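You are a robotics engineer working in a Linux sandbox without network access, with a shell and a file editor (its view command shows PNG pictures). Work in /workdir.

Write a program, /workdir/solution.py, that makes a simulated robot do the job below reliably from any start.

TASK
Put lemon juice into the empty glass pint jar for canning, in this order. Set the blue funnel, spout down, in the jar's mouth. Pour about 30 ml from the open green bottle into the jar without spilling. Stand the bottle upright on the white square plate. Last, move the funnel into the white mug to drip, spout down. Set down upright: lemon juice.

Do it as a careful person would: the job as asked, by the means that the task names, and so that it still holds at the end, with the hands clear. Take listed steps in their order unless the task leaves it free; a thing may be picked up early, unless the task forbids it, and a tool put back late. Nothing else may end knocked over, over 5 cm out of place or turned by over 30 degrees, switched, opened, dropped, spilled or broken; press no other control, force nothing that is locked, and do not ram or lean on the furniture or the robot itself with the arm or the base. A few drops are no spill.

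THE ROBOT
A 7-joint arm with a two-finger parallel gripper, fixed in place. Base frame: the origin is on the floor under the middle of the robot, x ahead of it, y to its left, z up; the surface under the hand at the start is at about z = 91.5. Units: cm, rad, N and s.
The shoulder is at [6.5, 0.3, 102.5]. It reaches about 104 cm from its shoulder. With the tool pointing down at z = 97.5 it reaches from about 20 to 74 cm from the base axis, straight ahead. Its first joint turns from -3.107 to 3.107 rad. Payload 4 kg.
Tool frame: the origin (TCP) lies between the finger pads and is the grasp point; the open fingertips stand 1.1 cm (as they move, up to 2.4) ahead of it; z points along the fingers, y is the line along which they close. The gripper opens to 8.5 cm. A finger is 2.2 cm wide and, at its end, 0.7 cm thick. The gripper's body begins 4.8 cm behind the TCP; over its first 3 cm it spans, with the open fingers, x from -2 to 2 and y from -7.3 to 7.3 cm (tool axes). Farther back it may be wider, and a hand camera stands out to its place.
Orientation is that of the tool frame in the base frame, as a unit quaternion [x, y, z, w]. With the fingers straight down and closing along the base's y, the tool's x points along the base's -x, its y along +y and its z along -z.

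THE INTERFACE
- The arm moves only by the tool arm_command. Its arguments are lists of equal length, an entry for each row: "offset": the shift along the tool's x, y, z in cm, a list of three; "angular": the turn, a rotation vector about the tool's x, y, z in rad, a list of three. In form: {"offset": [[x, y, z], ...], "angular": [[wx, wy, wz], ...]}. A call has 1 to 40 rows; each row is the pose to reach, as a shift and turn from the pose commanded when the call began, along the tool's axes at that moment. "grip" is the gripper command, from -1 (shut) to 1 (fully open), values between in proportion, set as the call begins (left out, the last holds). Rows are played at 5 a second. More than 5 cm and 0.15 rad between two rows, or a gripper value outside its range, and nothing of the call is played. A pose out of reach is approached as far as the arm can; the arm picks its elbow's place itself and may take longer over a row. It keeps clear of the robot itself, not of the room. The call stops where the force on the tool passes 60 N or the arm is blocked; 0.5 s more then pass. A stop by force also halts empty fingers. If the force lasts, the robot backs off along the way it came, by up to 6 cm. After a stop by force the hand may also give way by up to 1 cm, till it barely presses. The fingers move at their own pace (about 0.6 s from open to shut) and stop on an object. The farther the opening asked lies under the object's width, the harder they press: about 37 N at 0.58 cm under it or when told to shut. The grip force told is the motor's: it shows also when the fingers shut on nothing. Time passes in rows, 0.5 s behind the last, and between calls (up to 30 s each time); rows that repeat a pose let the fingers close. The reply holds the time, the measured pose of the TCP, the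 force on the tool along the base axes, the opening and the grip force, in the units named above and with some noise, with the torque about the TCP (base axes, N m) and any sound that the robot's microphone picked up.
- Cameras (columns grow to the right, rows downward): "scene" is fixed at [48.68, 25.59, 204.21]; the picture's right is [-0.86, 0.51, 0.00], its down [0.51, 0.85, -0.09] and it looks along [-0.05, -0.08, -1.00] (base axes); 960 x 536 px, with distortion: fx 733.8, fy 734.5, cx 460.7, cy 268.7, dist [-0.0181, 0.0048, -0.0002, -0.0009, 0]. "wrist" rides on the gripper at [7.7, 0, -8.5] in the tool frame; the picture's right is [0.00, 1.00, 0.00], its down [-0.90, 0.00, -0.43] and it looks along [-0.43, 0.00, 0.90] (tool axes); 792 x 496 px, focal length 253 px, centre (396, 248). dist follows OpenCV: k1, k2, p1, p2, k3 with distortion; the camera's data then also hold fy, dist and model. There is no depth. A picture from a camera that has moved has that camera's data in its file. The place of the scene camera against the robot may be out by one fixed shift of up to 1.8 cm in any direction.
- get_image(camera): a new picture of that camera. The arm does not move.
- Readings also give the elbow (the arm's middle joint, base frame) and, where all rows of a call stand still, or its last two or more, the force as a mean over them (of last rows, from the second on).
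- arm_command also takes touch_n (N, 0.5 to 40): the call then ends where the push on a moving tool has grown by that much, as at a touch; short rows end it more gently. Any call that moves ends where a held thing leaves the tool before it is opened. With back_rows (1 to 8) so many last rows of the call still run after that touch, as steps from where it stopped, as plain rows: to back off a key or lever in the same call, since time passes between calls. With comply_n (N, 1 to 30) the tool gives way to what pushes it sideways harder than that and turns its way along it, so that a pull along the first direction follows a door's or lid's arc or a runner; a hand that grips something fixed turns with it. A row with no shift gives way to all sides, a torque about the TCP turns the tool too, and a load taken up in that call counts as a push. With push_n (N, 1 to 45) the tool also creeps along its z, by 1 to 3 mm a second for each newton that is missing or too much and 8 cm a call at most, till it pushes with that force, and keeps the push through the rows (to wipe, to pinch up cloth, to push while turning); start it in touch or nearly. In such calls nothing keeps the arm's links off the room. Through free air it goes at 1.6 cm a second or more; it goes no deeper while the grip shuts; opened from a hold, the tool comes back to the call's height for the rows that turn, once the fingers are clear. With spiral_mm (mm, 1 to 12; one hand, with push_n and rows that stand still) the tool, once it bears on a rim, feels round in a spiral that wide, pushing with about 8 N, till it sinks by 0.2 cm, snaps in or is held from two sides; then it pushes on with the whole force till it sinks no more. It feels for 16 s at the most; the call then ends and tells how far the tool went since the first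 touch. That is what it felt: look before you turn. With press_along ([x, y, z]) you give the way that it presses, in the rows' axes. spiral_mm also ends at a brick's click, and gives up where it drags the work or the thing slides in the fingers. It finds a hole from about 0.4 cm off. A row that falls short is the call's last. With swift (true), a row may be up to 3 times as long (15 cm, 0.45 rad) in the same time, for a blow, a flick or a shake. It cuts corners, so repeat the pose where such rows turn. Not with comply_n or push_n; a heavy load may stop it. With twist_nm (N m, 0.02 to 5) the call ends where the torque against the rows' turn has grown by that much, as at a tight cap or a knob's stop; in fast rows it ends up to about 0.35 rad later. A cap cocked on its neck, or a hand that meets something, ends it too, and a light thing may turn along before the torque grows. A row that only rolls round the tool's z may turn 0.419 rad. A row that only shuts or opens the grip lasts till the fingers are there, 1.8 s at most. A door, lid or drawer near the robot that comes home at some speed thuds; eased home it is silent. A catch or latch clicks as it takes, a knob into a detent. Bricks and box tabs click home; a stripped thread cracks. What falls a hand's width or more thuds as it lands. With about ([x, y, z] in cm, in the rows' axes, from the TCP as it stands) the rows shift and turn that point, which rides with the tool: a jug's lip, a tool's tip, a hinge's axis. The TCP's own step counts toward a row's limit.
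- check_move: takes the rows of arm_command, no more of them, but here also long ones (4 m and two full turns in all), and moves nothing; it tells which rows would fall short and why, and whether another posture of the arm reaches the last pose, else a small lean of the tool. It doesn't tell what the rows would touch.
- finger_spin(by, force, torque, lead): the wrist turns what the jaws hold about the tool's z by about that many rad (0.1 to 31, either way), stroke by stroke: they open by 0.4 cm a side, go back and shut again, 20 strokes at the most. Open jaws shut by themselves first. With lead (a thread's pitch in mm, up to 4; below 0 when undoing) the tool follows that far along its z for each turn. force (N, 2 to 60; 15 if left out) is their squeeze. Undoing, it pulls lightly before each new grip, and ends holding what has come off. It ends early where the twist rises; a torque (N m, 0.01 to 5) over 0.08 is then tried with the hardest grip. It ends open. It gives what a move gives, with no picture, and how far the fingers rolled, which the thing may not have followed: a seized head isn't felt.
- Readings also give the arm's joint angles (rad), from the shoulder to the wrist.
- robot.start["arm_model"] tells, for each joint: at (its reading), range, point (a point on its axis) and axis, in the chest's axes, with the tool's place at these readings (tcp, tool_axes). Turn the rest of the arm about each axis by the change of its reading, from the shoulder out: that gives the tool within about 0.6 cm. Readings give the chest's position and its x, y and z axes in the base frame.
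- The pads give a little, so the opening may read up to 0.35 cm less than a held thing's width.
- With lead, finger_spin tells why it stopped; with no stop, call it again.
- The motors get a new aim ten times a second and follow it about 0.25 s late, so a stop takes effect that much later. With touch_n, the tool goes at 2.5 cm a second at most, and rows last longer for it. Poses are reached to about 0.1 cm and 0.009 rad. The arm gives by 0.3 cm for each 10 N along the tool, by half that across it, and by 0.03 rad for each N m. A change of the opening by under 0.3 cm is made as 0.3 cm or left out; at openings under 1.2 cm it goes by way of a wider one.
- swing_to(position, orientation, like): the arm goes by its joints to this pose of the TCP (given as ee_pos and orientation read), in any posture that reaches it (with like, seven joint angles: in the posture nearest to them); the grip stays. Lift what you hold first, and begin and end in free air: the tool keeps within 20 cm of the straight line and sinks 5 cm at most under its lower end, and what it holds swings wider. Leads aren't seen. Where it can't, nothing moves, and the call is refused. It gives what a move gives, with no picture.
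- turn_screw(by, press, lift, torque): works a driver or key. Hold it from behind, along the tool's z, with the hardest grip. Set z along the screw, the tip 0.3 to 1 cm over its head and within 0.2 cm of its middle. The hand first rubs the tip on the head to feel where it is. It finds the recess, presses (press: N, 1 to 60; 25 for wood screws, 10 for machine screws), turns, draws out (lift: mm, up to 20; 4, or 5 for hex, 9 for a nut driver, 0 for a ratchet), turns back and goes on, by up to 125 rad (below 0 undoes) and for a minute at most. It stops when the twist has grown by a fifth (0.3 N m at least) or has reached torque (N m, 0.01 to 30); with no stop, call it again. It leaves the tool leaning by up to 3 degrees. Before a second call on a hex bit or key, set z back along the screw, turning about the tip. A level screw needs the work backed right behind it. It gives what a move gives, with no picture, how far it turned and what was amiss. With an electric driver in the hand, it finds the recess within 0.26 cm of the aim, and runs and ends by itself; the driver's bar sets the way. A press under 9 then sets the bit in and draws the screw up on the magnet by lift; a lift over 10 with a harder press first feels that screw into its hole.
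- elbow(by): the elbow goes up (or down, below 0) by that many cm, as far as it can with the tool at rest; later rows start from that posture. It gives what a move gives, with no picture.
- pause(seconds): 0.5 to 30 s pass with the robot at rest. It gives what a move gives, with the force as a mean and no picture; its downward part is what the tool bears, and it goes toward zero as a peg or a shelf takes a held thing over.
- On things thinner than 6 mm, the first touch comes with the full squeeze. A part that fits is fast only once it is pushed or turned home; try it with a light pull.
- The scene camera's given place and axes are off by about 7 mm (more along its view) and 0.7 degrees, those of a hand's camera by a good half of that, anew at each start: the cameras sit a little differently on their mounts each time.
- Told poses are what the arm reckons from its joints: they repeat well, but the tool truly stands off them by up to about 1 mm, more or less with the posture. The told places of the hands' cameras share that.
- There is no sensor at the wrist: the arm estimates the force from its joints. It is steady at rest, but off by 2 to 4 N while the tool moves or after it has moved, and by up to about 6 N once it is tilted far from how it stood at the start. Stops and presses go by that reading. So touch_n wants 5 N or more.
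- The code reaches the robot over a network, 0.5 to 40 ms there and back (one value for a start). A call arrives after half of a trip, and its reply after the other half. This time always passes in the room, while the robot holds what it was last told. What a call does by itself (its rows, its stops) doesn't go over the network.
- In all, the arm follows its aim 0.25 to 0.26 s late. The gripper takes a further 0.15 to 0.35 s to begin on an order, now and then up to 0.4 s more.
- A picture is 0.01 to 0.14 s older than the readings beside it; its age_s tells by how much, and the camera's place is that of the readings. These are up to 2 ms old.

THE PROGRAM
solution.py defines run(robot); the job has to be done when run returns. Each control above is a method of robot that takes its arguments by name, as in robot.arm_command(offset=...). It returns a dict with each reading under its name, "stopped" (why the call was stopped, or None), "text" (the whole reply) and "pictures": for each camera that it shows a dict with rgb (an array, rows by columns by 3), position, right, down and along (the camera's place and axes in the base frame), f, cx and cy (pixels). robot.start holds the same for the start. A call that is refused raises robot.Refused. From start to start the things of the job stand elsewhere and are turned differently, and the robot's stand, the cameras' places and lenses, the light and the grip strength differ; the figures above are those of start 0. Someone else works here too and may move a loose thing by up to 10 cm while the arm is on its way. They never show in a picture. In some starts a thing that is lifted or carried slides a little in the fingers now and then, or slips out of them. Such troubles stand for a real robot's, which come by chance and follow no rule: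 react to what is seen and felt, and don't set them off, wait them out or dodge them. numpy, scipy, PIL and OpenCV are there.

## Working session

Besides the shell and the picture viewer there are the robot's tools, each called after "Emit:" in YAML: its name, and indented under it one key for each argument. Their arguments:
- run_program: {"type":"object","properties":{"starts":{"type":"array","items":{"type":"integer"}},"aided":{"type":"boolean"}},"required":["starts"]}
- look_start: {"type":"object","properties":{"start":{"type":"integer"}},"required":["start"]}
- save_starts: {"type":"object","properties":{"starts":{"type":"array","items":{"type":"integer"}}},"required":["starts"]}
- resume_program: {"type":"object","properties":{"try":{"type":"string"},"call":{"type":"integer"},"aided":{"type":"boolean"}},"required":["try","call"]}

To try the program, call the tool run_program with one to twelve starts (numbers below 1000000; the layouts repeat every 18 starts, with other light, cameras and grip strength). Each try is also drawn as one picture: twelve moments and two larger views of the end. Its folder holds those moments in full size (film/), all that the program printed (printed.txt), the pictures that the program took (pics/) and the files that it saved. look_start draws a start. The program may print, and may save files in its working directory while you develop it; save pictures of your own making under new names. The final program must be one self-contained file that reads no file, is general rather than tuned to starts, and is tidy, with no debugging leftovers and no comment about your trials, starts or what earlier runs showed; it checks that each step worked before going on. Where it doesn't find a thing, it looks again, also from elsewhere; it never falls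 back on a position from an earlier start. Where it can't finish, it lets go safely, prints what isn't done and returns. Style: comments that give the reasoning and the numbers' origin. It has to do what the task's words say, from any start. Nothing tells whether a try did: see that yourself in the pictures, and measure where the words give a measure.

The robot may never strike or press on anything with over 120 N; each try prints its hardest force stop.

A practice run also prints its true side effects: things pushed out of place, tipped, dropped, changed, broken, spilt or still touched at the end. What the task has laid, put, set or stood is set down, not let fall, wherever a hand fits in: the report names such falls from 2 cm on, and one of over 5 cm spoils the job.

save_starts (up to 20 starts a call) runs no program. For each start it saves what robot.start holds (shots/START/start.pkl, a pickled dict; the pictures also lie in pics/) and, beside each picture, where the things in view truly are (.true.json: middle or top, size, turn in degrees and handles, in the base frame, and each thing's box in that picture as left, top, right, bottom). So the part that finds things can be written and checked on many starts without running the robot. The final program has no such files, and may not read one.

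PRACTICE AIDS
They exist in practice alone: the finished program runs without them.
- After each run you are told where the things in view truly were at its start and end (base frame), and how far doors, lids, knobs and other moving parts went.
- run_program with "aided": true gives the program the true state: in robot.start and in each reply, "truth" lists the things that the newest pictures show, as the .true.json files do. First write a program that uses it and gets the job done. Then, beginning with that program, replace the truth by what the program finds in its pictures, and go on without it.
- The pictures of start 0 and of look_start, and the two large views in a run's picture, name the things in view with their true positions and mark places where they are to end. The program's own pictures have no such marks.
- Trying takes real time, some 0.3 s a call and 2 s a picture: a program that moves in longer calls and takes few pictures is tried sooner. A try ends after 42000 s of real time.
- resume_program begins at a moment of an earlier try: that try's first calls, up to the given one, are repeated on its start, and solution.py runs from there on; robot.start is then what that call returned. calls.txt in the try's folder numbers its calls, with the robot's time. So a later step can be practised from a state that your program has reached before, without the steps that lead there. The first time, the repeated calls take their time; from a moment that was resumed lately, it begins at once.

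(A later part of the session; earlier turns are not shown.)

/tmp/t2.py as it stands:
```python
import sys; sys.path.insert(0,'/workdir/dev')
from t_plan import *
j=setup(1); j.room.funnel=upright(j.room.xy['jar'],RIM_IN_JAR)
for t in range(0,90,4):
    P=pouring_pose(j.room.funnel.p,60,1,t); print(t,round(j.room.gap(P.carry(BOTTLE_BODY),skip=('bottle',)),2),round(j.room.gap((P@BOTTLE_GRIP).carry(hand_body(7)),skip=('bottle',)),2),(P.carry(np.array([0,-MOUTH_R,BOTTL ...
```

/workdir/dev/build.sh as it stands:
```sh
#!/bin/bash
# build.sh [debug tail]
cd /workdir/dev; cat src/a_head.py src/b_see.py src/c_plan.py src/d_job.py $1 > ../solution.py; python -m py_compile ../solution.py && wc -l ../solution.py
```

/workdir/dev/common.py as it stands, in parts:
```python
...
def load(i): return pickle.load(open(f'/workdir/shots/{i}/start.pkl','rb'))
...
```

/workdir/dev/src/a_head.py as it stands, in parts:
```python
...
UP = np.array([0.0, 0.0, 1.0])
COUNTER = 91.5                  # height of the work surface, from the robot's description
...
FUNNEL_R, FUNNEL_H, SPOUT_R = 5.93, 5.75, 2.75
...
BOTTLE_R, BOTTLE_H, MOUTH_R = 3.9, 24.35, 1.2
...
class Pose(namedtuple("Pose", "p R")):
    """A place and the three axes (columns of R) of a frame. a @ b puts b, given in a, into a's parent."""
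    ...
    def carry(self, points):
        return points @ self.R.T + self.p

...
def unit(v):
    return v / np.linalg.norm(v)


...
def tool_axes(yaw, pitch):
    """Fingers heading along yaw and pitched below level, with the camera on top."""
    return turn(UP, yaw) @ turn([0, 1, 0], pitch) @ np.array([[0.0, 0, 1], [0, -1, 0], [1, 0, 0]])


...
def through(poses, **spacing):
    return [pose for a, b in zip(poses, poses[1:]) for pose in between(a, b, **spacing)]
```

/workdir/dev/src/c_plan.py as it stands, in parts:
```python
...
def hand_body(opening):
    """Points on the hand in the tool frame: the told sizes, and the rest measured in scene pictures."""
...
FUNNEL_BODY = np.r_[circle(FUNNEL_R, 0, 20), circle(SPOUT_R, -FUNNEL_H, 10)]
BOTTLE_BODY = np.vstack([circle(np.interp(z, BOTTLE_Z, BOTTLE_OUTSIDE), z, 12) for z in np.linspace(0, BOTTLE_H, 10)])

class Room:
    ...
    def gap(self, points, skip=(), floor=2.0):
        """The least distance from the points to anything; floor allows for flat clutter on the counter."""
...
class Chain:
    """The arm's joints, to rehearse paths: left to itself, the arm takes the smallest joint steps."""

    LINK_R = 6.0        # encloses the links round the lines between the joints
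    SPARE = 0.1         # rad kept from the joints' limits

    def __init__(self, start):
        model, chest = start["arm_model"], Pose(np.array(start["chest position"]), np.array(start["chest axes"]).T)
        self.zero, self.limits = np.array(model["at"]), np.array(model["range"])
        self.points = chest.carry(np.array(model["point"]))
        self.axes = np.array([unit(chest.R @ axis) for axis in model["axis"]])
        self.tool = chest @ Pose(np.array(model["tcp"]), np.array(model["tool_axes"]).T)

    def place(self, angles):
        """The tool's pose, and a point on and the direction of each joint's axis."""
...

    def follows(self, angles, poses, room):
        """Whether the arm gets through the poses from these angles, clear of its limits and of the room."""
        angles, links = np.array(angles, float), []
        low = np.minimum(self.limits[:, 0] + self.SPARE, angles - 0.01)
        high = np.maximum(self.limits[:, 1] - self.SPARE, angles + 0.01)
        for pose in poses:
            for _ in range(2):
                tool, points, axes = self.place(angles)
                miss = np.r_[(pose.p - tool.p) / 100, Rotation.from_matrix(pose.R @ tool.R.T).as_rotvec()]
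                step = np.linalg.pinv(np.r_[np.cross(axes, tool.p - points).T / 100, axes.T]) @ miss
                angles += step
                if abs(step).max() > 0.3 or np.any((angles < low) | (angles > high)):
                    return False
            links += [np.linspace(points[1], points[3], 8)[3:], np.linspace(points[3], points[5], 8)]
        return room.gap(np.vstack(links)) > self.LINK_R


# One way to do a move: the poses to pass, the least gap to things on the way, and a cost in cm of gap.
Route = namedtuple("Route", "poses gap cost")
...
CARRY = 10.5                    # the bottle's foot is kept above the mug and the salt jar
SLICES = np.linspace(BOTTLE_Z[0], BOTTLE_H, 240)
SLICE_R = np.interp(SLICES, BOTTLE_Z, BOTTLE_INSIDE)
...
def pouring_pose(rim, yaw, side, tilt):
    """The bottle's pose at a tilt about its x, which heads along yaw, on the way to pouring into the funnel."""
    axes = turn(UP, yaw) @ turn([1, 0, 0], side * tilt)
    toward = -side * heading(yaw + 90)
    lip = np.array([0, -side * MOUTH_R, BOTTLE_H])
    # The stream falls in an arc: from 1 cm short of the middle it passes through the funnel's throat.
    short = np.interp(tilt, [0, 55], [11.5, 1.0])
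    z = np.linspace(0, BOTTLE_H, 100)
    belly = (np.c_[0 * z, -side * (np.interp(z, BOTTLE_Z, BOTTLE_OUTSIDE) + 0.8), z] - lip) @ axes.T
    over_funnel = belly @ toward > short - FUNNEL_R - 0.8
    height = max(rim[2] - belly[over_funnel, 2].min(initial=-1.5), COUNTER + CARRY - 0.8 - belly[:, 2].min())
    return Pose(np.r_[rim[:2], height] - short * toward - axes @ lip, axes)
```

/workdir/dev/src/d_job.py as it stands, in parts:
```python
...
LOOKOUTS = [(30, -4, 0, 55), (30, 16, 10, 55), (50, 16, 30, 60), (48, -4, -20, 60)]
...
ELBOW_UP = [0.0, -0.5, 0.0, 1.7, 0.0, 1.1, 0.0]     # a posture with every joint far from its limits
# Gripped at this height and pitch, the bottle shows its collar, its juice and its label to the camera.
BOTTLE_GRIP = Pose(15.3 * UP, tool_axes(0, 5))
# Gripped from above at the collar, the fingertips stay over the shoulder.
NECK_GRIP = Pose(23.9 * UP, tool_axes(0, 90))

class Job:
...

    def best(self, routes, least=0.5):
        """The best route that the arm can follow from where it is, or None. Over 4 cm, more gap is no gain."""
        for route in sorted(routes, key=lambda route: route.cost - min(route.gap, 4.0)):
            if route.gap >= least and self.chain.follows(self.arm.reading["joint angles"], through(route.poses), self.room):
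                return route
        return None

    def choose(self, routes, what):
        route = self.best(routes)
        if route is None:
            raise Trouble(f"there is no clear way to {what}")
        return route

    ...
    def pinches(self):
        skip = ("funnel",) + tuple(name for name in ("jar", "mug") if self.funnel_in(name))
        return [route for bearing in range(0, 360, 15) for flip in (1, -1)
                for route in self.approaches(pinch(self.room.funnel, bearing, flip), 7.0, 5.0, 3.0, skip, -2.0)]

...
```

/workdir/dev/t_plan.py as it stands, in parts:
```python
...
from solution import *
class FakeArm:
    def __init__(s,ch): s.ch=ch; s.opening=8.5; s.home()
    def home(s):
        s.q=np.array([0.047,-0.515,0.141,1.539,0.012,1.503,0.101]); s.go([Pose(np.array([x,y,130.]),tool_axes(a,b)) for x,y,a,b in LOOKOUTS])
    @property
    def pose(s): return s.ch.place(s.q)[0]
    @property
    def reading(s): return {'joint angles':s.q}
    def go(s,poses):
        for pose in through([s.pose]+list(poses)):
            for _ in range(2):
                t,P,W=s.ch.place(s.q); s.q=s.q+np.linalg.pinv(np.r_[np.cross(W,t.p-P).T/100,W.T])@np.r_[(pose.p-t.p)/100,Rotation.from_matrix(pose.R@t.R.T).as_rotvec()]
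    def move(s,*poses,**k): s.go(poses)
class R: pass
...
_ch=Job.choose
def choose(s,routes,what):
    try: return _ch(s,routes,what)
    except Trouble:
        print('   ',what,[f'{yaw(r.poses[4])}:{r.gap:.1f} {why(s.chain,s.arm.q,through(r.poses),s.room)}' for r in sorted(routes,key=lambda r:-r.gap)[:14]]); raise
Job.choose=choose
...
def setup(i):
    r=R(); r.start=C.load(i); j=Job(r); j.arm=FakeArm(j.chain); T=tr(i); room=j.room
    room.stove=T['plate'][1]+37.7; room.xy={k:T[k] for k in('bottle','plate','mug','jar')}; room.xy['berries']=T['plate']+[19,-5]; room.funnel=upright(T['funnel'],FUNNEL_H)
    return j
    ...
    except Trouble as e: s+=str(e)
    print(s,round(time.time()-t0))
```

```bash
cd /workdir/dev; python - <<'E'
s=open('src/c_plan.py').read()
a=s.index('    z = np.linspace(0, BOTTLE_H, 100)')
s=s[:a]+'''    # The lip is as low as the funnel's rim allows under the bottle and the hand, and the counter under the foot.
    body = (POURING_BODY - lip) @ axes.T - short * toward
    beside = np.clip(np.hypot(body[:, 0], body[:, 1]) - FUNNEL_R, 0, None)
    height = max(rim[2] + np.max(0.9 - body[:, 2] - 2 * np.clip(beside - 0.5, 0, None)),
                 COUNTER + CARRY - ((BOTTLE_BODY - lip) @ axes[2]).min())
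    return Pose(np.r_[rim[:2], height] - short * toward - axes @ lip, axes)


'''
s=s.replace("for z in np.linspace(0, BOTTLE_H, 10)])","\n                         for z in np.r_[0:17:2.5, 17:BOTTLE_H:0.6]])").replace("z, 12) \n","z, 12)\n")
s=s.replace('''SLICES = np.linspace''','''# Gripped at this height and pitch, the bottle shows its collar, its juice and its label to the camera.
BOTTLE_GRIP = Pose(15.3 * UP, tool_axes(0, 5))
POURING_BODY = np.r_[BOTTLE_BODY, BOTTLE_GRIP.carry(hand_body(7.0))]
SLICES = np.linspace''',1)
open('src/c_plan.py','w').write(s)
s=open('src/d_job.py').read()
s=s.replace('''# Gripped at this height and pitch, the bottle shows its collar, its juice and its label to the camera.
BOTTLE_GRIP = Pose(15.3 * UP, tool_axes(0, 5))
''','')
open('src/d_job.py','w').write(s)
E
./build.sh; python /tmp/t2.py | tr '|' '\n' | sed -n '13,23p' | tr '\n' '|'; echo; python t_plan.py
```

```text
1080 ../solution.py
 48 4.2 1.93 [-2.   1.2 12.4] | 52 3.6 1.2 [-1.4  0.8 11.2] | 56 3.21 0.92 [-0.9  0.5 10.4] | 60 3.33 0.87 [-0.9  0.5  9.8] | 64 3.57 0.92 [-0.9  0.5  9.3] | 68 3.74 0.92 [-0.9  0.5  8.8] | 72 3.16 1.03 [-0.9  0.5  7.7] | 76 2.54 1.46 [-0.9  0.5  6.5] | 80 1.92 1.88 [-0.9  0.5  5.3] | 84 1.25 2.28 [-0.9  0.5  4.1] | 88 0.99 2.6 [-0.9  0.5  3.3] |
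    bottle []
 0 pinch 60 g4.7 jar -15 g0.5 up0 | NOGRASP grasp 35 g4.6 pour (70, 1) g0.7 c1.4 plate 60 g1.4 | pinch 60 g7.5 mug 60 g2.5 up4 |  2
    pour ['-11:0.7 j4@17/46', '91:0.7 j6@11/42', '-21:0.7 j4@17/47', '99:0.7 j6@6/32', '99:0.7 j6@9/36', '51:0.7 j4@16/41', '129:0.7 j6@6/37', '129:0.7 j6@9/41', '-179:0.7 j6@8/49', '61:0.7 j4@18/42', '89:0.7 j6@6/30', '89:0.7 j6@8/34', '-31:0.7 j4@17/49', '29:0.7 j4@18/35']
 1 pinch 60 g4.7 jar 60 g6.0 up0 | grasp 75 g4.3 there is no clear way to pour 2
    jar ['105:3.4 j6@3/27', '15:3.4 j6@3/35', '90:3.4 j6@3/27', '-180:3.4 j6@3/25', '-180:3.4 j6@3/25', '-180:3.4 j6@3/32', '0:3.4 j6@3/37', '120:3.4 j6@3/20', '120:3.4 j6@3/20', '120:3.4 j6@3/27', '30:3.4 j6@3/32', '75:3.3 j6@3/28', '165:3.3 j6@3/22', '165:3.3 j6@3/22']
 2 pinch 105 g4.7 there is no clear way to jar 1
    bottle ['125:4.6 j6@20/36', '125:4.6 j6@19/38', '125:4.6 j6@18/41', '125:4.6 j6@19/37', '125:4.6 j6@18/40', '170:4.6 j6@6/42', '170:4.6 j6@6/45', '170:4.6 j6@6/41', '170:4.6 j6@6/44', '175:4.6 j6@6/41', '175:4.6 j6@6/44', '175:4.6 j6@6/40', '175:4.6 j6@6/43', '120:4.6 j6@21/36']
    pour ['-11:0.7 j4@11/40', '-11:0.7 j4@17/44', '169:0.7 j6@13/57', '11:0.7 j4@22/46', '21:0.7 j4@20/46', '-21:0.7 j4@12/41', '-21:0.7 j4@18/45', '-51:0.7 j6@22/47', '51:0.7 j5@15/48', '129:0.7 j5@10/56', '129:0.7 step@13/60', '-61:0.7 j6@19/47', '61:0.7 step@13/48', '31:0.7 j4@18/47']
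 3 pinch 90 g4.3 jar 90 g6.2 up0 | NOGRASP grasp -40 g4.6 there is no clear way to pour 3
 4 pinch 60 g4.5 jar 60 g4.0 up0 | grasp 100 g2.5 pour (80, 1) g0.7 c1.2 plate 60 g1.4 | pinch 45 g4.1 mug 45 g2.5 up4 |  2
    jar ['-180:3.2 j6@4/32', '165:2.5 j6@4/34', '150:1.8 j6@4/37', '105:1.7 j6@4/44', '-165:1.4 j6@4/29', '120:1.2 j6@4/42', '135:1.2 j6@4/39', '0:0.5 j6@4/37', '0:0.2 link14.0', '0:-0.1 link14.0', '90:-0.3 j6@4/47', '75:-0.4 j6@5/42', '75:-0.4 j6@5/42', '75:-0.4 j6@4/49']
 5 pinch -105 g4.5 there is no clear way to jar 1
    bottle ['125:4.6 j6@18/36', '125:4.6 j6@17/38', '125:4.6 j6@16/41', '125:4.6 j6@18/37', '125:4.6 j6@17/40', '170:4.6 j6@6/42', '170:4.6 j6@6/45', '170:4.6 j6@6/41', '170:4.6 j6@6/44', '175:4.6 j6@6/41', '175:4.6 j6@6/44', '175:4.6 j6@6/40', '175:4.6 j6@6/43', '85:4.6 j6@19/31']
    pour ['129:0.7 j5@11/56', '129:0.7 step@13/60', '171:0.7 j6@10/52', '171:0.7 j6@12/56', '-179:0.7 j6@10/51', '-179:0.7 j6@12/55', '101:0.7 step@13/55', '39:0.7 step@10/41', '39:0.7 step@12/45', '89:0.7 j5@10/49', '89:0.7 step@13/53', '91:0.7 step@13/53', '141:0.7 j6@12/61', '-51:0.7 j6@19/48']
 6 pinch 90 g4.7 jar 90 g7.7 up0 | NOGRASP grasp -40 g4.5 there is no clear way to pour 3
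    jar ['90:9.4 j6@3/28', '120:9.4 j6@3/20', '120:9.4 j6@3/27', '105:9.4 j6@3/21', '105:9.4 j6@3/28', '105:9.3 j6@3/21', '120:9.3 j6@3/20', '30:9.2 j6@3/32', '75:9.2 j6@3/28', '-15:8.9 j6@3/40', '15:8.9 j6@3/35', '60:8.9 j6@3/28', '45:8.9 j6@3/30', '90:8.8 j6@3/21']
 7 pinch 105 g3.1 there is no clear way to jar 1
    pour ['9:0.7 j4@8/39', '9:0.7 j4@14/43', '101:0.7 j6@15/47', '39:0.7 j4@12/37', '39:0.7 j4@18/41', '89:0.7 j6@9/35', '89:0.7 j6@12/39', '171:0.7 j6@8/48', '171:0.7 j6@11/52', '91:0.7 j6@19/47', '-1:0.7 j4@8/40', '-1:0.7 j4@13/43', '29:0.7 j4@9/37', '29:0.7 j4@17/41']
 8 pinch 75 g4.1 jar 75 g5.7 up0 | grasp 45 g4.1 there is no clear way to pour 2
 9 pinch 45 g4.7 jar 45 g5.0 up0 | grasp 70 g4.0 pour (80, 1) g0.7 c1.1 plate 60 g1.4 | pinch 60 g4.9 mug 60 g2.5 up4 |  2
    bottle []
10 pinch 45 g4.7 jar 120 g2.4 up0 | NOGRASP grasp 30 g4.6 pour (70, 1) g0.7 c1.4 plate 50 g1.4 | pinch 60 g4.4 mug 60 g2.5 up4 |  2
11 pinch 75 g4.6 jar 75 g5.9 up0 | grasp 90 g4.5 pour (90, 1) g0.7 c1.0 plate 70 g1.4 | pinch 60 g5.1 mug 60 g2.5 up4 |  2
12 pinch -105 g4.7 jar 0 g6.6 up0 | grasp 70 g4.6 pour (80, 1) g0.7 c1.1 plate 60 g1.4 | pinch 60 g9.8 mug 60 g2.5 up4 |  2
    pour ['-11:0.7 step@7/51', '39:0.7 j7@20/38', '39:0.7 step@7/42', '91:0.7 step@7/40', '111:0.7 step@7/40', '-21:0.7 step@7/52', '9:0.7 step@7/47', '29:0.7 j7@19/40', '29:0.7 step@7/44', '101:0.7 step@7/40', '121:0.7 j6@14/40', '141:0.7 j6@9/40', '151:0.7 j6@8/39', '171:0.7 step@8/42']
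13 pinch 60 g4.7 jar 120 g0.9 up0 | grasp 105 g2.5 there is no clear way to pour 2
    pour ['-11:0.7 j4@17/47', '-21:0.7 j4@17/48', '-51:0.7 j5@19/53', '51:0.7 j4@16/42', '129:0.7 j6@8/36', '129:0.7 j6@10/40', '-179:0.7 j6@10/48', '61:0.7 j4@17/42', '39:0.7 j7@21/36', '39:0.7 j7@25/40', '89:0.7 j6@8/32', '89:0.7 j6@11/36', '-31:0.7 j4@17/50', '91:0.7 j6@15/43']
14 pinch 90 g4.7 jar 90 g6.3 up0 | grasp 80 g4.6 there is no clear way to pour 2
    pour ['-11:0.7 j4@15/47', '119:0.7 j6@7/33', '119:0.7 j6@9/37', '129:0.7 j6@7/35', '129:0.7 j6@10/39', '39:0.7 j4@19/37', '39:0.7 j4@23/41', '121:0.7 j6@11/44', '91:0.7 j6@15/44', '-51:0.7 j4@16/54', '-1:0.7 j4@16/46', '29:0.7 j4@19/42', '51:0.7 j4@10/38', '51:0.7 j4@15/42']
15 pinch -105 g4.7 jar -75 g3.8 up0 | grasp 85 g4.1 there is no clear way to pour 2
16 pinch 60 g4.7 jar 75 g1.0 up12 | grasp 70 g3.0 pour (80, 1) g0.7 c0.1 plate 40 g1.4 | pinch 60 g9.5 mug 60 g2.5 up4 |  2
17 pinch -45 g4.7 jar 30 g1.8 up12 | grasp 90 g3.2 pour (90, 1) g0.7 c1.0 plate 60 g1.4 | pinch 60 g8.6 mug 60 g2.5 up4 |  2
```

```bash
cd /workdir/dev; python - <<'E'
s=open('src/c_plan.py').read()
s=s.replace('''    beside = np.clip(np.hypot(body[:, 0], body[:, 1]) - FUNNEL_R, 0, None)
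    height = max(rim[2] + np.max(0.9 - body[:, 2] - 2 * np.clip(beside - 0.5, 0, None)),
''','''    over_funnel = np.hypot(body[:, 0], body[:, 1]) < FUNNEL_R + 0.7
    height = max(rim[2] + 0.8 - body[over_funnel, 2].min(initial=0.0),
''')
a=s.index('    def follows'); b=s.index('# One way to do a move')
s=s[:a]+'''    def rehearse(self, angles, poses, room):
        """How far (rad) the joints stay from their limits on the way through the poses; 0 if it fails."""
        angles, links, spare = np.array(angles, float), [], np.inf
        for pose in poses:
            for _ in range(2):
                tool, points, axes = self.place(angles)
                miss = np.r_[(pose.p - tool.p) / 100, Rotation.from_matrix(pose.R @ tool.R.T).as_rotvec()]
                step = np.linalg.pinv(np.r_[np.cross(axes, tool.p - points).T / 100, axes.T]) @ miss
                angles += step
                spare = min(spare, (angles - self.limits[:, 0]).min(), (self.limits[:, 1] - angles).min())
                if abs(step).max() > 0.3 or spare < 0.04:
                    return 0.0
            links += [np.linspace(points[1], points[3], 8)[3:], np.linspace(points[3], points[5], 8)]
        return spare if room.gap(np.vstack(links)) > self.LINK_R else 0.0


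'''+s[b:]
s=s.replace("    SPARE = 0.1         # rad kept from the joints' limits\n","")
open('src/c_plan.py','w').write(s)
s=open('src/d_job.py').read()
a=s.index('    def best(self'); b=s.index('    def choose')
s=s[:a]+'''    def best(self, routes):
        """The best route that the arm can follow from where it is, or None.

        Gap counts up to 4 cm, and joints that come within 0.35 rad of a limit count against a route.
        """
        best, best_cost = None, np.inf
        for cost, k in sorted((route.cost - min(route.gap, 4.0), k) for k, route in enumerate(routes) if route.gap > 0.4):
            if cost >= best_cost:
                break
            spare = self.chain.rehearse(self.arm.reading["joint angles"], through(routes[k].poses), self.room)
            cost += 12 * max(0.35 - spare, 0)
            if spare > 0 and cost < best_cost:
                best, best_cost = routes[k], cost
        return best

'''+s[b:]
s=s.replace("7.0, 5.0, 3.0, skip, -2.0)","7.0, 14.0, 3.0, skip, -2.0)")
open('src/d_job.py','w').write(s)
s=open('t_plan.py').read()
s=s.replace("s.q=np.array([0.047,-0.515,0.141,1.539,0.012,1.503,0.101]); s.go([Pose(np.array([x,y,130.]),tool_axes(a,b)) for x,y,a,b in LOOKOUTS])","""s.q=np.array([0.047,-0.515,0.141,1.539,0.012,1.503,0.101]); L=[Pose(np.array([x,y,130.]),tool_axes(a,b)) for x,y,a,b in LOOK]
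        for _ in range(400):
            t,P,W=s.ch.place(s.q); J=np.r_[np.cross(W,t.p-P).T/100,W.T]; n=np.linalg.svd(J)[2][-1]
            ax=unit(P[5]-P[1]); r=np.cross(ax,UP); r=unit(r); sw=lambda P:np.degrees(np.arctan2((P[3]-P[1])@r,(P[3]-P[1])@np.cross(r,ax)))
            if sw(s.ch.place(s.q+n*.01)[1])<sw(P): n=-n
            s.q=s.q+n*np.clip((SW-sw(P))*.01,-.03,.03); s.go(L[:1])
            if abs(SW-sw(P))<.5: break
        s.q0=s.q.copy(); s.e0=P[3]; s.go(L)""")
s=s.replace("class FakeArm:","import os\nSW=float(os.environ.get('SW',0)); LOOK=eval(os.environ.get('LOOK','LOOKOUTS')); V=os.environ.get('V')\nclass FakeArm:")
s=s.replace("        print('   ',what,","        if V: print('   ',what,").replace("[:14]]); raise","[:14]])\n        raise")
s=s.replace("    try: return _ch(s,routes,what)","    try: r=_ch(s,routes,what); s.sp.append(round(float(s.chain.rehearse(s.arm.q,through(r.poses),s.room)),2)); return r")
s=s.replace("j.arm=FakeArm(j.chain);","j.arm=FakeArm(j.chain); j.sp=[];").replace("print(s,round(time.time()-t0))","print(s,min(j.sp,default=0),round(time.time()-t0))\n  print(a.q0,a.e0)")
open('t_plan.py','w').write(s)
E
./build.sh; (SW=30 python t_plan.py > /tmp/a30 & SW=55 python t_plan.py >/tmp/a55; wait); cat /tmp/a30 /tmp/a55 | sed 's/there is no clear way to/NO/'
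```

```text
1086 ../solution.py
 0 pinch 60 g4.7 jar 60 g0.5 up12 | NOGRASP grasp 35 g4.6 pour (70, 1) g0.4 c1.4 plate 40 g1.4 | pinch 60 g7.5 mug 75 g2.5 up4 |  0.18 3
 1 pinch 60 g4.7 jar 60 g6.0 up0 | grasp 75 g4.3 pour (70, 1) g0.4 c1.0 plate 40 g1.4 | pinch 45 g4.8 mug 45 g2.5 up4 |  0.07 3
 2 pinch 75 g2.2 jar 105 g2.3 up0 | NOGRASP grasp 30 g4.2 pour (70, 1) g0.4 c1.4 plate 40 g1.4 | pinch 60 g10.3 mug 60 g1.5 up0 |  0.1 3
 3 pinch 90 g4.3 jar 90 g6.2 up0 | NOGRASP grasp -40 g4.6 NO pour 0.33 3
 4 pinch 60 g4.5 jar 60 g4.0 up0 | grasp 105 g3.2 pour (80, 1) g0.4 c1.3 plate 60 g1.4 | pinch 45 g4.1 mug 45 g2.5 up4 |  0.05 4
 5 pinch -90 g2.8 NO jar 0.38 1
 6 pinch 75 g2.6 jar 75 g6.9 up0 | NOGRASP grasp -40 g4.5 NO pour 0.35 3
 7 pinch -105 g2.6 jar -15 g7.1 up0 | grasp 100 g4.0 NO pour 0.04 3
 8 pinch 75 g4.1 jar 75 g5.7 up0 | grasp 50 g4.6 NO pour 0.33 2
 9 pinch 60 g4.7 jar 60 g5.0 up0 | grasp 70 g4.0 pour (80, 1) g0.4 c1.1 plate 60 g1.4 | pinch 60 g4.9 mug 60 g2.5 up4 |  0.18 2
10 pinch 60 g4.7 jar 105 g1.1 up0 | NOGRASP grasp 30 g4.6 pour (70, 1) g0.4 c1.4 plate 40 g1.4 | pinch 60 g4.4 mug 75 g2.5 up4 |  0.12 3
11 pinch 75 g4.6 jar 75 g5.9 up0 | grasp 85 g3.8 pour (80, 1) g0.4 c1.0 plate 60 g1.4 | pinch 60 g5.1 mug 60 g2.5 up4 |  0.18 3
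12 pinch 75 g3.6 jar 75 g4.3 up0 | grasp 70 g4.6 pour (80, 1) g0.4 c1.1 plate 50 g1.4 | pinch 60 g9.8 mug 60 g2.5 up4 |  0.11 3
13 pinch 45 g4.6 jar 15 g1.6 up12 | grasp 90 g1.0 pour (90, 1) g0.4 c1.0 plate 60 g1.4 | pinch 60 g7.3 mug 60 g2.5 up4 |  0.36 3
14 pinch 75 g2.9 jar 75 g6.5 up0 | grasp 75 g3.4 NO pour 0.27 2
15 pinch -90 g2.6 jar -45 g5.2 up0 | grasp 85 g4.1 NO pour 0.19 3
16 pinch 60 g4.7 jar 75 g1.0 up12 | grasp 80 g2.5 pour (80, 1) g0.4 c0.0 plate 30 g1.4 | pinch 60 g9.5 mug 90 g1.6 up0 |  0.14 3
17 pinch -45 g4.7 jar 30 g1.8 up12 | grasp 70 g2.4 pour (90, 1) g0.4 c1.2 plate 40 g1.4 | pinch 60 g8.6 mug 60 g2.5 up4 |  0.24 3
[ 0.121 -0.52   0.154  1.54   0.055  1.505  0.051] [-14.62   -3.003 139.038]
 0 pinch 60 g4.7 jar -15 g0.5 up0 | NOGRASP grasp 25 g4.6 pour (50, -1) g0.4 c0.3 plate 80 g1.4 | pinch 60 g7.5 mug 75 g2.5 up4 |  0.2 3
 1 pinch 60 g4.7 jar 60 g6.0 up0 | grasp 75 g4.3 pour (90, 1) g0.4 c1.2 NO plate 0.36 2
 2 pinch -30 g3.2 jar -15 g3.4 up0 | NOGRASP grasp 20 g3.7 NO pour 0.19 3
 3 pinch 90 g4.3 jar 90 g6.2 up0 | grasp -5 g2.5 NO pour 0.15 3
 4 pinch 60 g4.5 jar 60 g4.0 up0 | NOGRASP grasp -50 g3.3 pour (-30, -1) g0.4 c0.2 plate -50 g1.4 | pinch 45 g4.1 mug 45 g2.5 up4 |  0.06 4
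 5 pinch -105 g4.5 NO jar 0.3 1
 6 pinch 75 g2.6 jar 75 g6.9 up0 | grasp 90 g4.6 pour (110, 1) g0.4 c1.2 NO plate 0.24 2
 7 pinch -105 g2.6 jar -15 g7.1 up0 | grasp 90 g2.3 pour (100, 1) g0.4 c1.1 NO plate 0.27 3
 8 pinch -60 g4.3 jar -15 g4.9 up0 | grasp 65 g4.6 pour (110, 1) g0.4 c1.5 NO plate 0.34 2
 9 pinch 45 g4.7 jar 45 g5.0 up0 | grasp 70 g4.0 NO pour 0.17 2
10 pinch 45 g4.7 jar 45 g2.3 up12 | NOGRASP grasp 20 g4.6 pour (40, -1) g0.4 c0.2 plate 20 g1.4 | pinch 60 g4.4 mug 75 g2.5 up4 |  0.1 4
11 pinch 75 g4.6 jar 75 g5.9 up0 | grasp 70 g0.9 pour (100, 1) g0.4 c1.3 plate 80 g1.4 | pinch 60 g5.1 mug 60 g2.5 up4 |  0.36 3
12 pinch -105 g4.7 jar 0 g6.6 up0 | grasp 65 g3.3 pour (100, 1) g0.4 c1.4 plate 60 g1.4 | pinch 60 g9.8 mug 60 g2.5 up4 |  0.22 3
13 pinch 45 g4.6 jar 0 g2.7 up12 | grasp 95 g1.7 pour (80, 1) g0.4 c1.2 plate 40 g1.4 | pinch 60 g7.3 mug 60 g2.5 up4 |  0.05 3
14 pinch 75 g2.9 jar 75 g6.5 up0 | grasp 75 g3.4 pour (100, 1) g0.4 c1.3 plate 60 g1.4 | pinch 45 g6.7 mug 45 g2.5 up4 |  0.27 3
15 pinch -105 g4.7 jar -75 g3.8 up0 | grasp 85 g4.1 pour (110, 1) g0.4 c1.3 plate 60 g1.4 | pinch 60 g7.2 mug 60 g2.5 up4 |  0.24 3
16 pinch 60 g4.7 jar 60 g0.7 up12 | grasp 80 g2.5 pour (80, 1) g0.4 c0.0 plate 80 g1.4 | pinch 60 g9.5 mug 90 g1.6 up0 |  0.29 2
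17 pinch -45 g4.7 jar 30 g1.8 up12 | grasp 70 g2.4 pour (90, 1) g0.4 c1.2 plate 60 g1.4 | pinch 60 g8.6 mug 60 g2.5 up4 |  0.36 2
[ 0.584 -0.567  0.22   1.542  0.322  1.565 -0.266] [-12.483 -12.822 138.047]
```

```bash
cd /workdir/dev; cat > /tmp/t2.py <<'E'
import sys; sys.path.insert(0,'/workdir/dev')
from t_plan import *
ch=Chain(C.load(14)); print(ch.limits.T)
def swv(P):
    ax=unit(P[5]-P[1]); r=unit(np.cross(ax,UP)); return np.degrees(np.arctan2((P[3]-P[1])@r,(P[3]-P[1])@np.cross(r,ax)))
def ik(pose,sw,q):
    f=lambda q:(lambda t,P,W:np.r_[(t.p-pose.p)/30,Rotation.from_matrix(pose.R@t.R.T).as_rotvec(),np.radians(swv(P)-sw)])(*ch.place(q))
    r=least_squares(f,q,max_nfev=60); return (r.x+np.pi)%(2*np.pi)-np.pi,r.cost
for name,J in [('near',(31,6)),('near2',(31,22)),('mid',(42,13)),('far',(62,25))]:
  for sw in (0,30,50,70):
    s=f'{name} sw{sw}: '
    for y in (50,70,90,110,130):
      for side in (1,-1):
        m=[];q=np.array([.3,.6,.5,1.8,0,.5,0])
        for t in (0,80):
            q,c=ik(pouring_pose(np.r_[J,107.9],y,side,t)@BOTTLE_GRIP,sw,q); m.append(min(2.53-q[3],2.04-abs(q[5]),2.2-abs(q[1])) if c<1e-6 else -9)
        s+=f'{y}/{side}:{min(m):.1f} '
    print(s, ch.place(q)[1][3].round())
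E
python /tmp/t2.py; V=1 SW=55 python t_plan.py 1 9 5
```

```text
[[-3.054 -2.199 -3.054  0.035 -3.054 -2.042 -3.054]
 [ 3.054  2.199  3.054  2.531  3.054  2.042  3.054]]
near sw0: 50/1:-9.0 50/-1:0.1 70/1:-9.0 70/-1:0.2 90/1:-9.0 90/-1:0.1 110/1:-0.2 110/-1:-0.1 130/1:-0.3 130/-1:-0.2  [ 34.  -7. 133.]
near sw30: 50/1:-9.0 50/-1:0.0 70/1:-9.0 70/-1:0.3 90/1:0.2 90/-1:0.4 110/1:0.1 110/-1:0.2 130/1:-0.1 130/-1:0.0  [ 32. -19. 130.]
near sw50: 50/1:-9.0 50/-1:0.0 70/1:-0.1 70/-1:0.3 90/1:0.2 90/-1:0.5 110/1:0.2 110/-1:0.4 130/1:-0.0 130/-1:0.2  [ 31. -26. 124.]
near sw70: 50/1:-9.0 50/-1:0.0 70/1:-0.1 70/-1:0.3 90/1:0.2 90/-1:0.6 110/1:0.4 110/-1:0.6 130/1:0.1 130/-1:0.3  [ 31. -31. 117.]
near2 sw0: 50/1:-9.0 50/-1:-0.3 70/1:-9.0 70/-1:0.0 90/1:-9.0 90/-1:0.3 110/1:-9.0 110/-1:0.2 130/1:-9.0 130/-1:0.0  [ 34.   2. 134.]
near2 sw30: 50/1:-9.0 50/-1:-0.3 70/1:-9.0 70/-1:0.0 90/1:-0.1 90/-1:0.3 110/1:0.2 110/-1:0.6 130/1:0.2 130/-1:0.3  [ 35. -11. 131.]
near2 sw50: 50/1:-9.0 50/-1:-0.3 70/1:-9.0 70/-1:0.0 90/1:-0.1 90/-1:0.3 110/1:0.2 110/-1:0.6 130/1:0.4 130/-1:0.5  [ 37. -18. 125.]
near2 sw70: 50/1:-9.0 50/-1:-0.3 70/1:-0.4 70/-1:0.0 90/1:-0.1 90/-1:0.4 110/1:0.2 110/-1:0.7 130/1:0.5 130/-1:0.6  [ 39. -22. 117.]
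mid sw0: 50/1:-0.3 50/-1:0.1 70/1:-9.0 70/-1:0.4 90/1:0.1 90/-1:0.2 110/1:-0.1 110/-1:-0.0 130/1:-0.3 130/-1:-0.2  [ 40.  -3. 127.]
mid sw30: 50/1:-0.3 50/-1:0.1 70/1:-0.0 70/-1:0.4 90/1:0.3 90/-1:0.6 110/1:0.3 110/-1:0.3 130/1:-0.0 130/-1:-0.0  [ 40. -13. 124.]
mid sw50: 50/1:-0.3 50/-1:0.1 70/1:-0.0 70/-1:0.5 90/1:0.3 90/-1:0.8 110/1:0.5 110/-1:0.4 130/1:0.1 130/-1:0.1  [ 40. -18. 120.]
mid sw70: 50/1:-0.3 50/-1:0.1 70/1:-0.0 70/-1:0.5 90/1:0.3 90/-1:0.8 110/1:0.6 110/-1:0.5 130/1:0.2 130/-1:0.2  [ 40. -21. 115.]
far sw0: 50/1:0.3 50/-1:0.6 70/1:0.4 70/-1:0.7 90/1:0.3 90/-1:0.4 110/1:0.0 110/-1:-9.0 130/1:-0.4 130/-1:-9.0  [ 48.   2. 107.]
far sw30: 50/1:0.3 50/-1:0.6 70/1:0.4 70/-1:1.0 90/1:0.7 90/-1:0.5 110/1:0.3 110/-1:-9.0 130/1:-0.2 130/-1:-9.0  [ 48.   2. 107.]
far sw50: 50/1:0.3 50/-1:0.6 70/1:0.5 70/-1:1.0 90/1:0.8 90/-1:0.6 110/1:0.5 110/-1:-9.0 130/1:-0.1 130/-1:-9.0  [ 48.   2. 107.]
far sw70: 50/1:0.3 50/-1:0.6 70/1:0.5 70/-1:1.0 90/1:0.8 90/-1:0.6 110/1:0.6 110/-1:-9.0 130/1:-0.1 130/-1:-9.0  [ 48.   2. 107.]
    plate ['20:1.4 link0.4', '-60:1.4 step@13/37', '-50:1.4 j7@17/36', '0:1.4 step@13/27', '10:1.4 step@15/27', '30:1.4 link1.6', '40:1.4 link4.1', '50:1.4 link4.7', '-10:0.6 step@13/29', '60:0.2 link1.7', '120:-1.3 j6@11/27', '-40:-1.7 step@13/34', '-20:-1.8 j5@18/31', '70:-1.9 link-1.1']
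 1 pinch 60 g4.7 jar 60 g6.0 up0 | grasp 75 g4.3 pour (90, 1) g0.4 c1.2 there is no clear way to plate 0.36 2
    pour ['-11:0.4 step@14/46', '121:0.4 j6@10/45', '119:0.4 j6@7/36', '119:0.4 j6@10/41', '61:0.4 j4@19/44', '39:0.4 j7@21/36', '39:0.4 j7@26/41', '59:0.4 j7@21/34', '59:0.4 j7@26/39', '91:0.4 j6@17/45', '-31:0.4 step@14/49', '89:0.4 j6@7/32', '89:0.4 j6@10/37', '9:0.4 j7@16/43']
 9 pinch 45 g4.7 jar 45 g5.0 up0 | grasp 70 g4.0 there is no clear way to pour 0.17 2
    jar ['-180:3.2 j6@5/32', '165:2.5 j6@5/35', '150:1.8 j6@5/37', '105:1.7 j6@5/45', '-165:1.4 j6@5/30', '120:1.2 j6@5/42', '135:1.2 j6@5/40', '0:0.5 j6@5/37', '0:0.2 link16.3', '0:-0.1 link16.3', '90:-0.3 j6@5/47', '75:-0.4 j7@33/42', '75:-0.4 j7@33/42', '75:-0.4 j6@5/49']
 5 pinch -105 g4.5 there is no clear way to jar 0.3 1
[ 0.583 -0.567  0.22   1.542  0.321  1.564 -0.265] [-12.498 -12.78  138.062]
```

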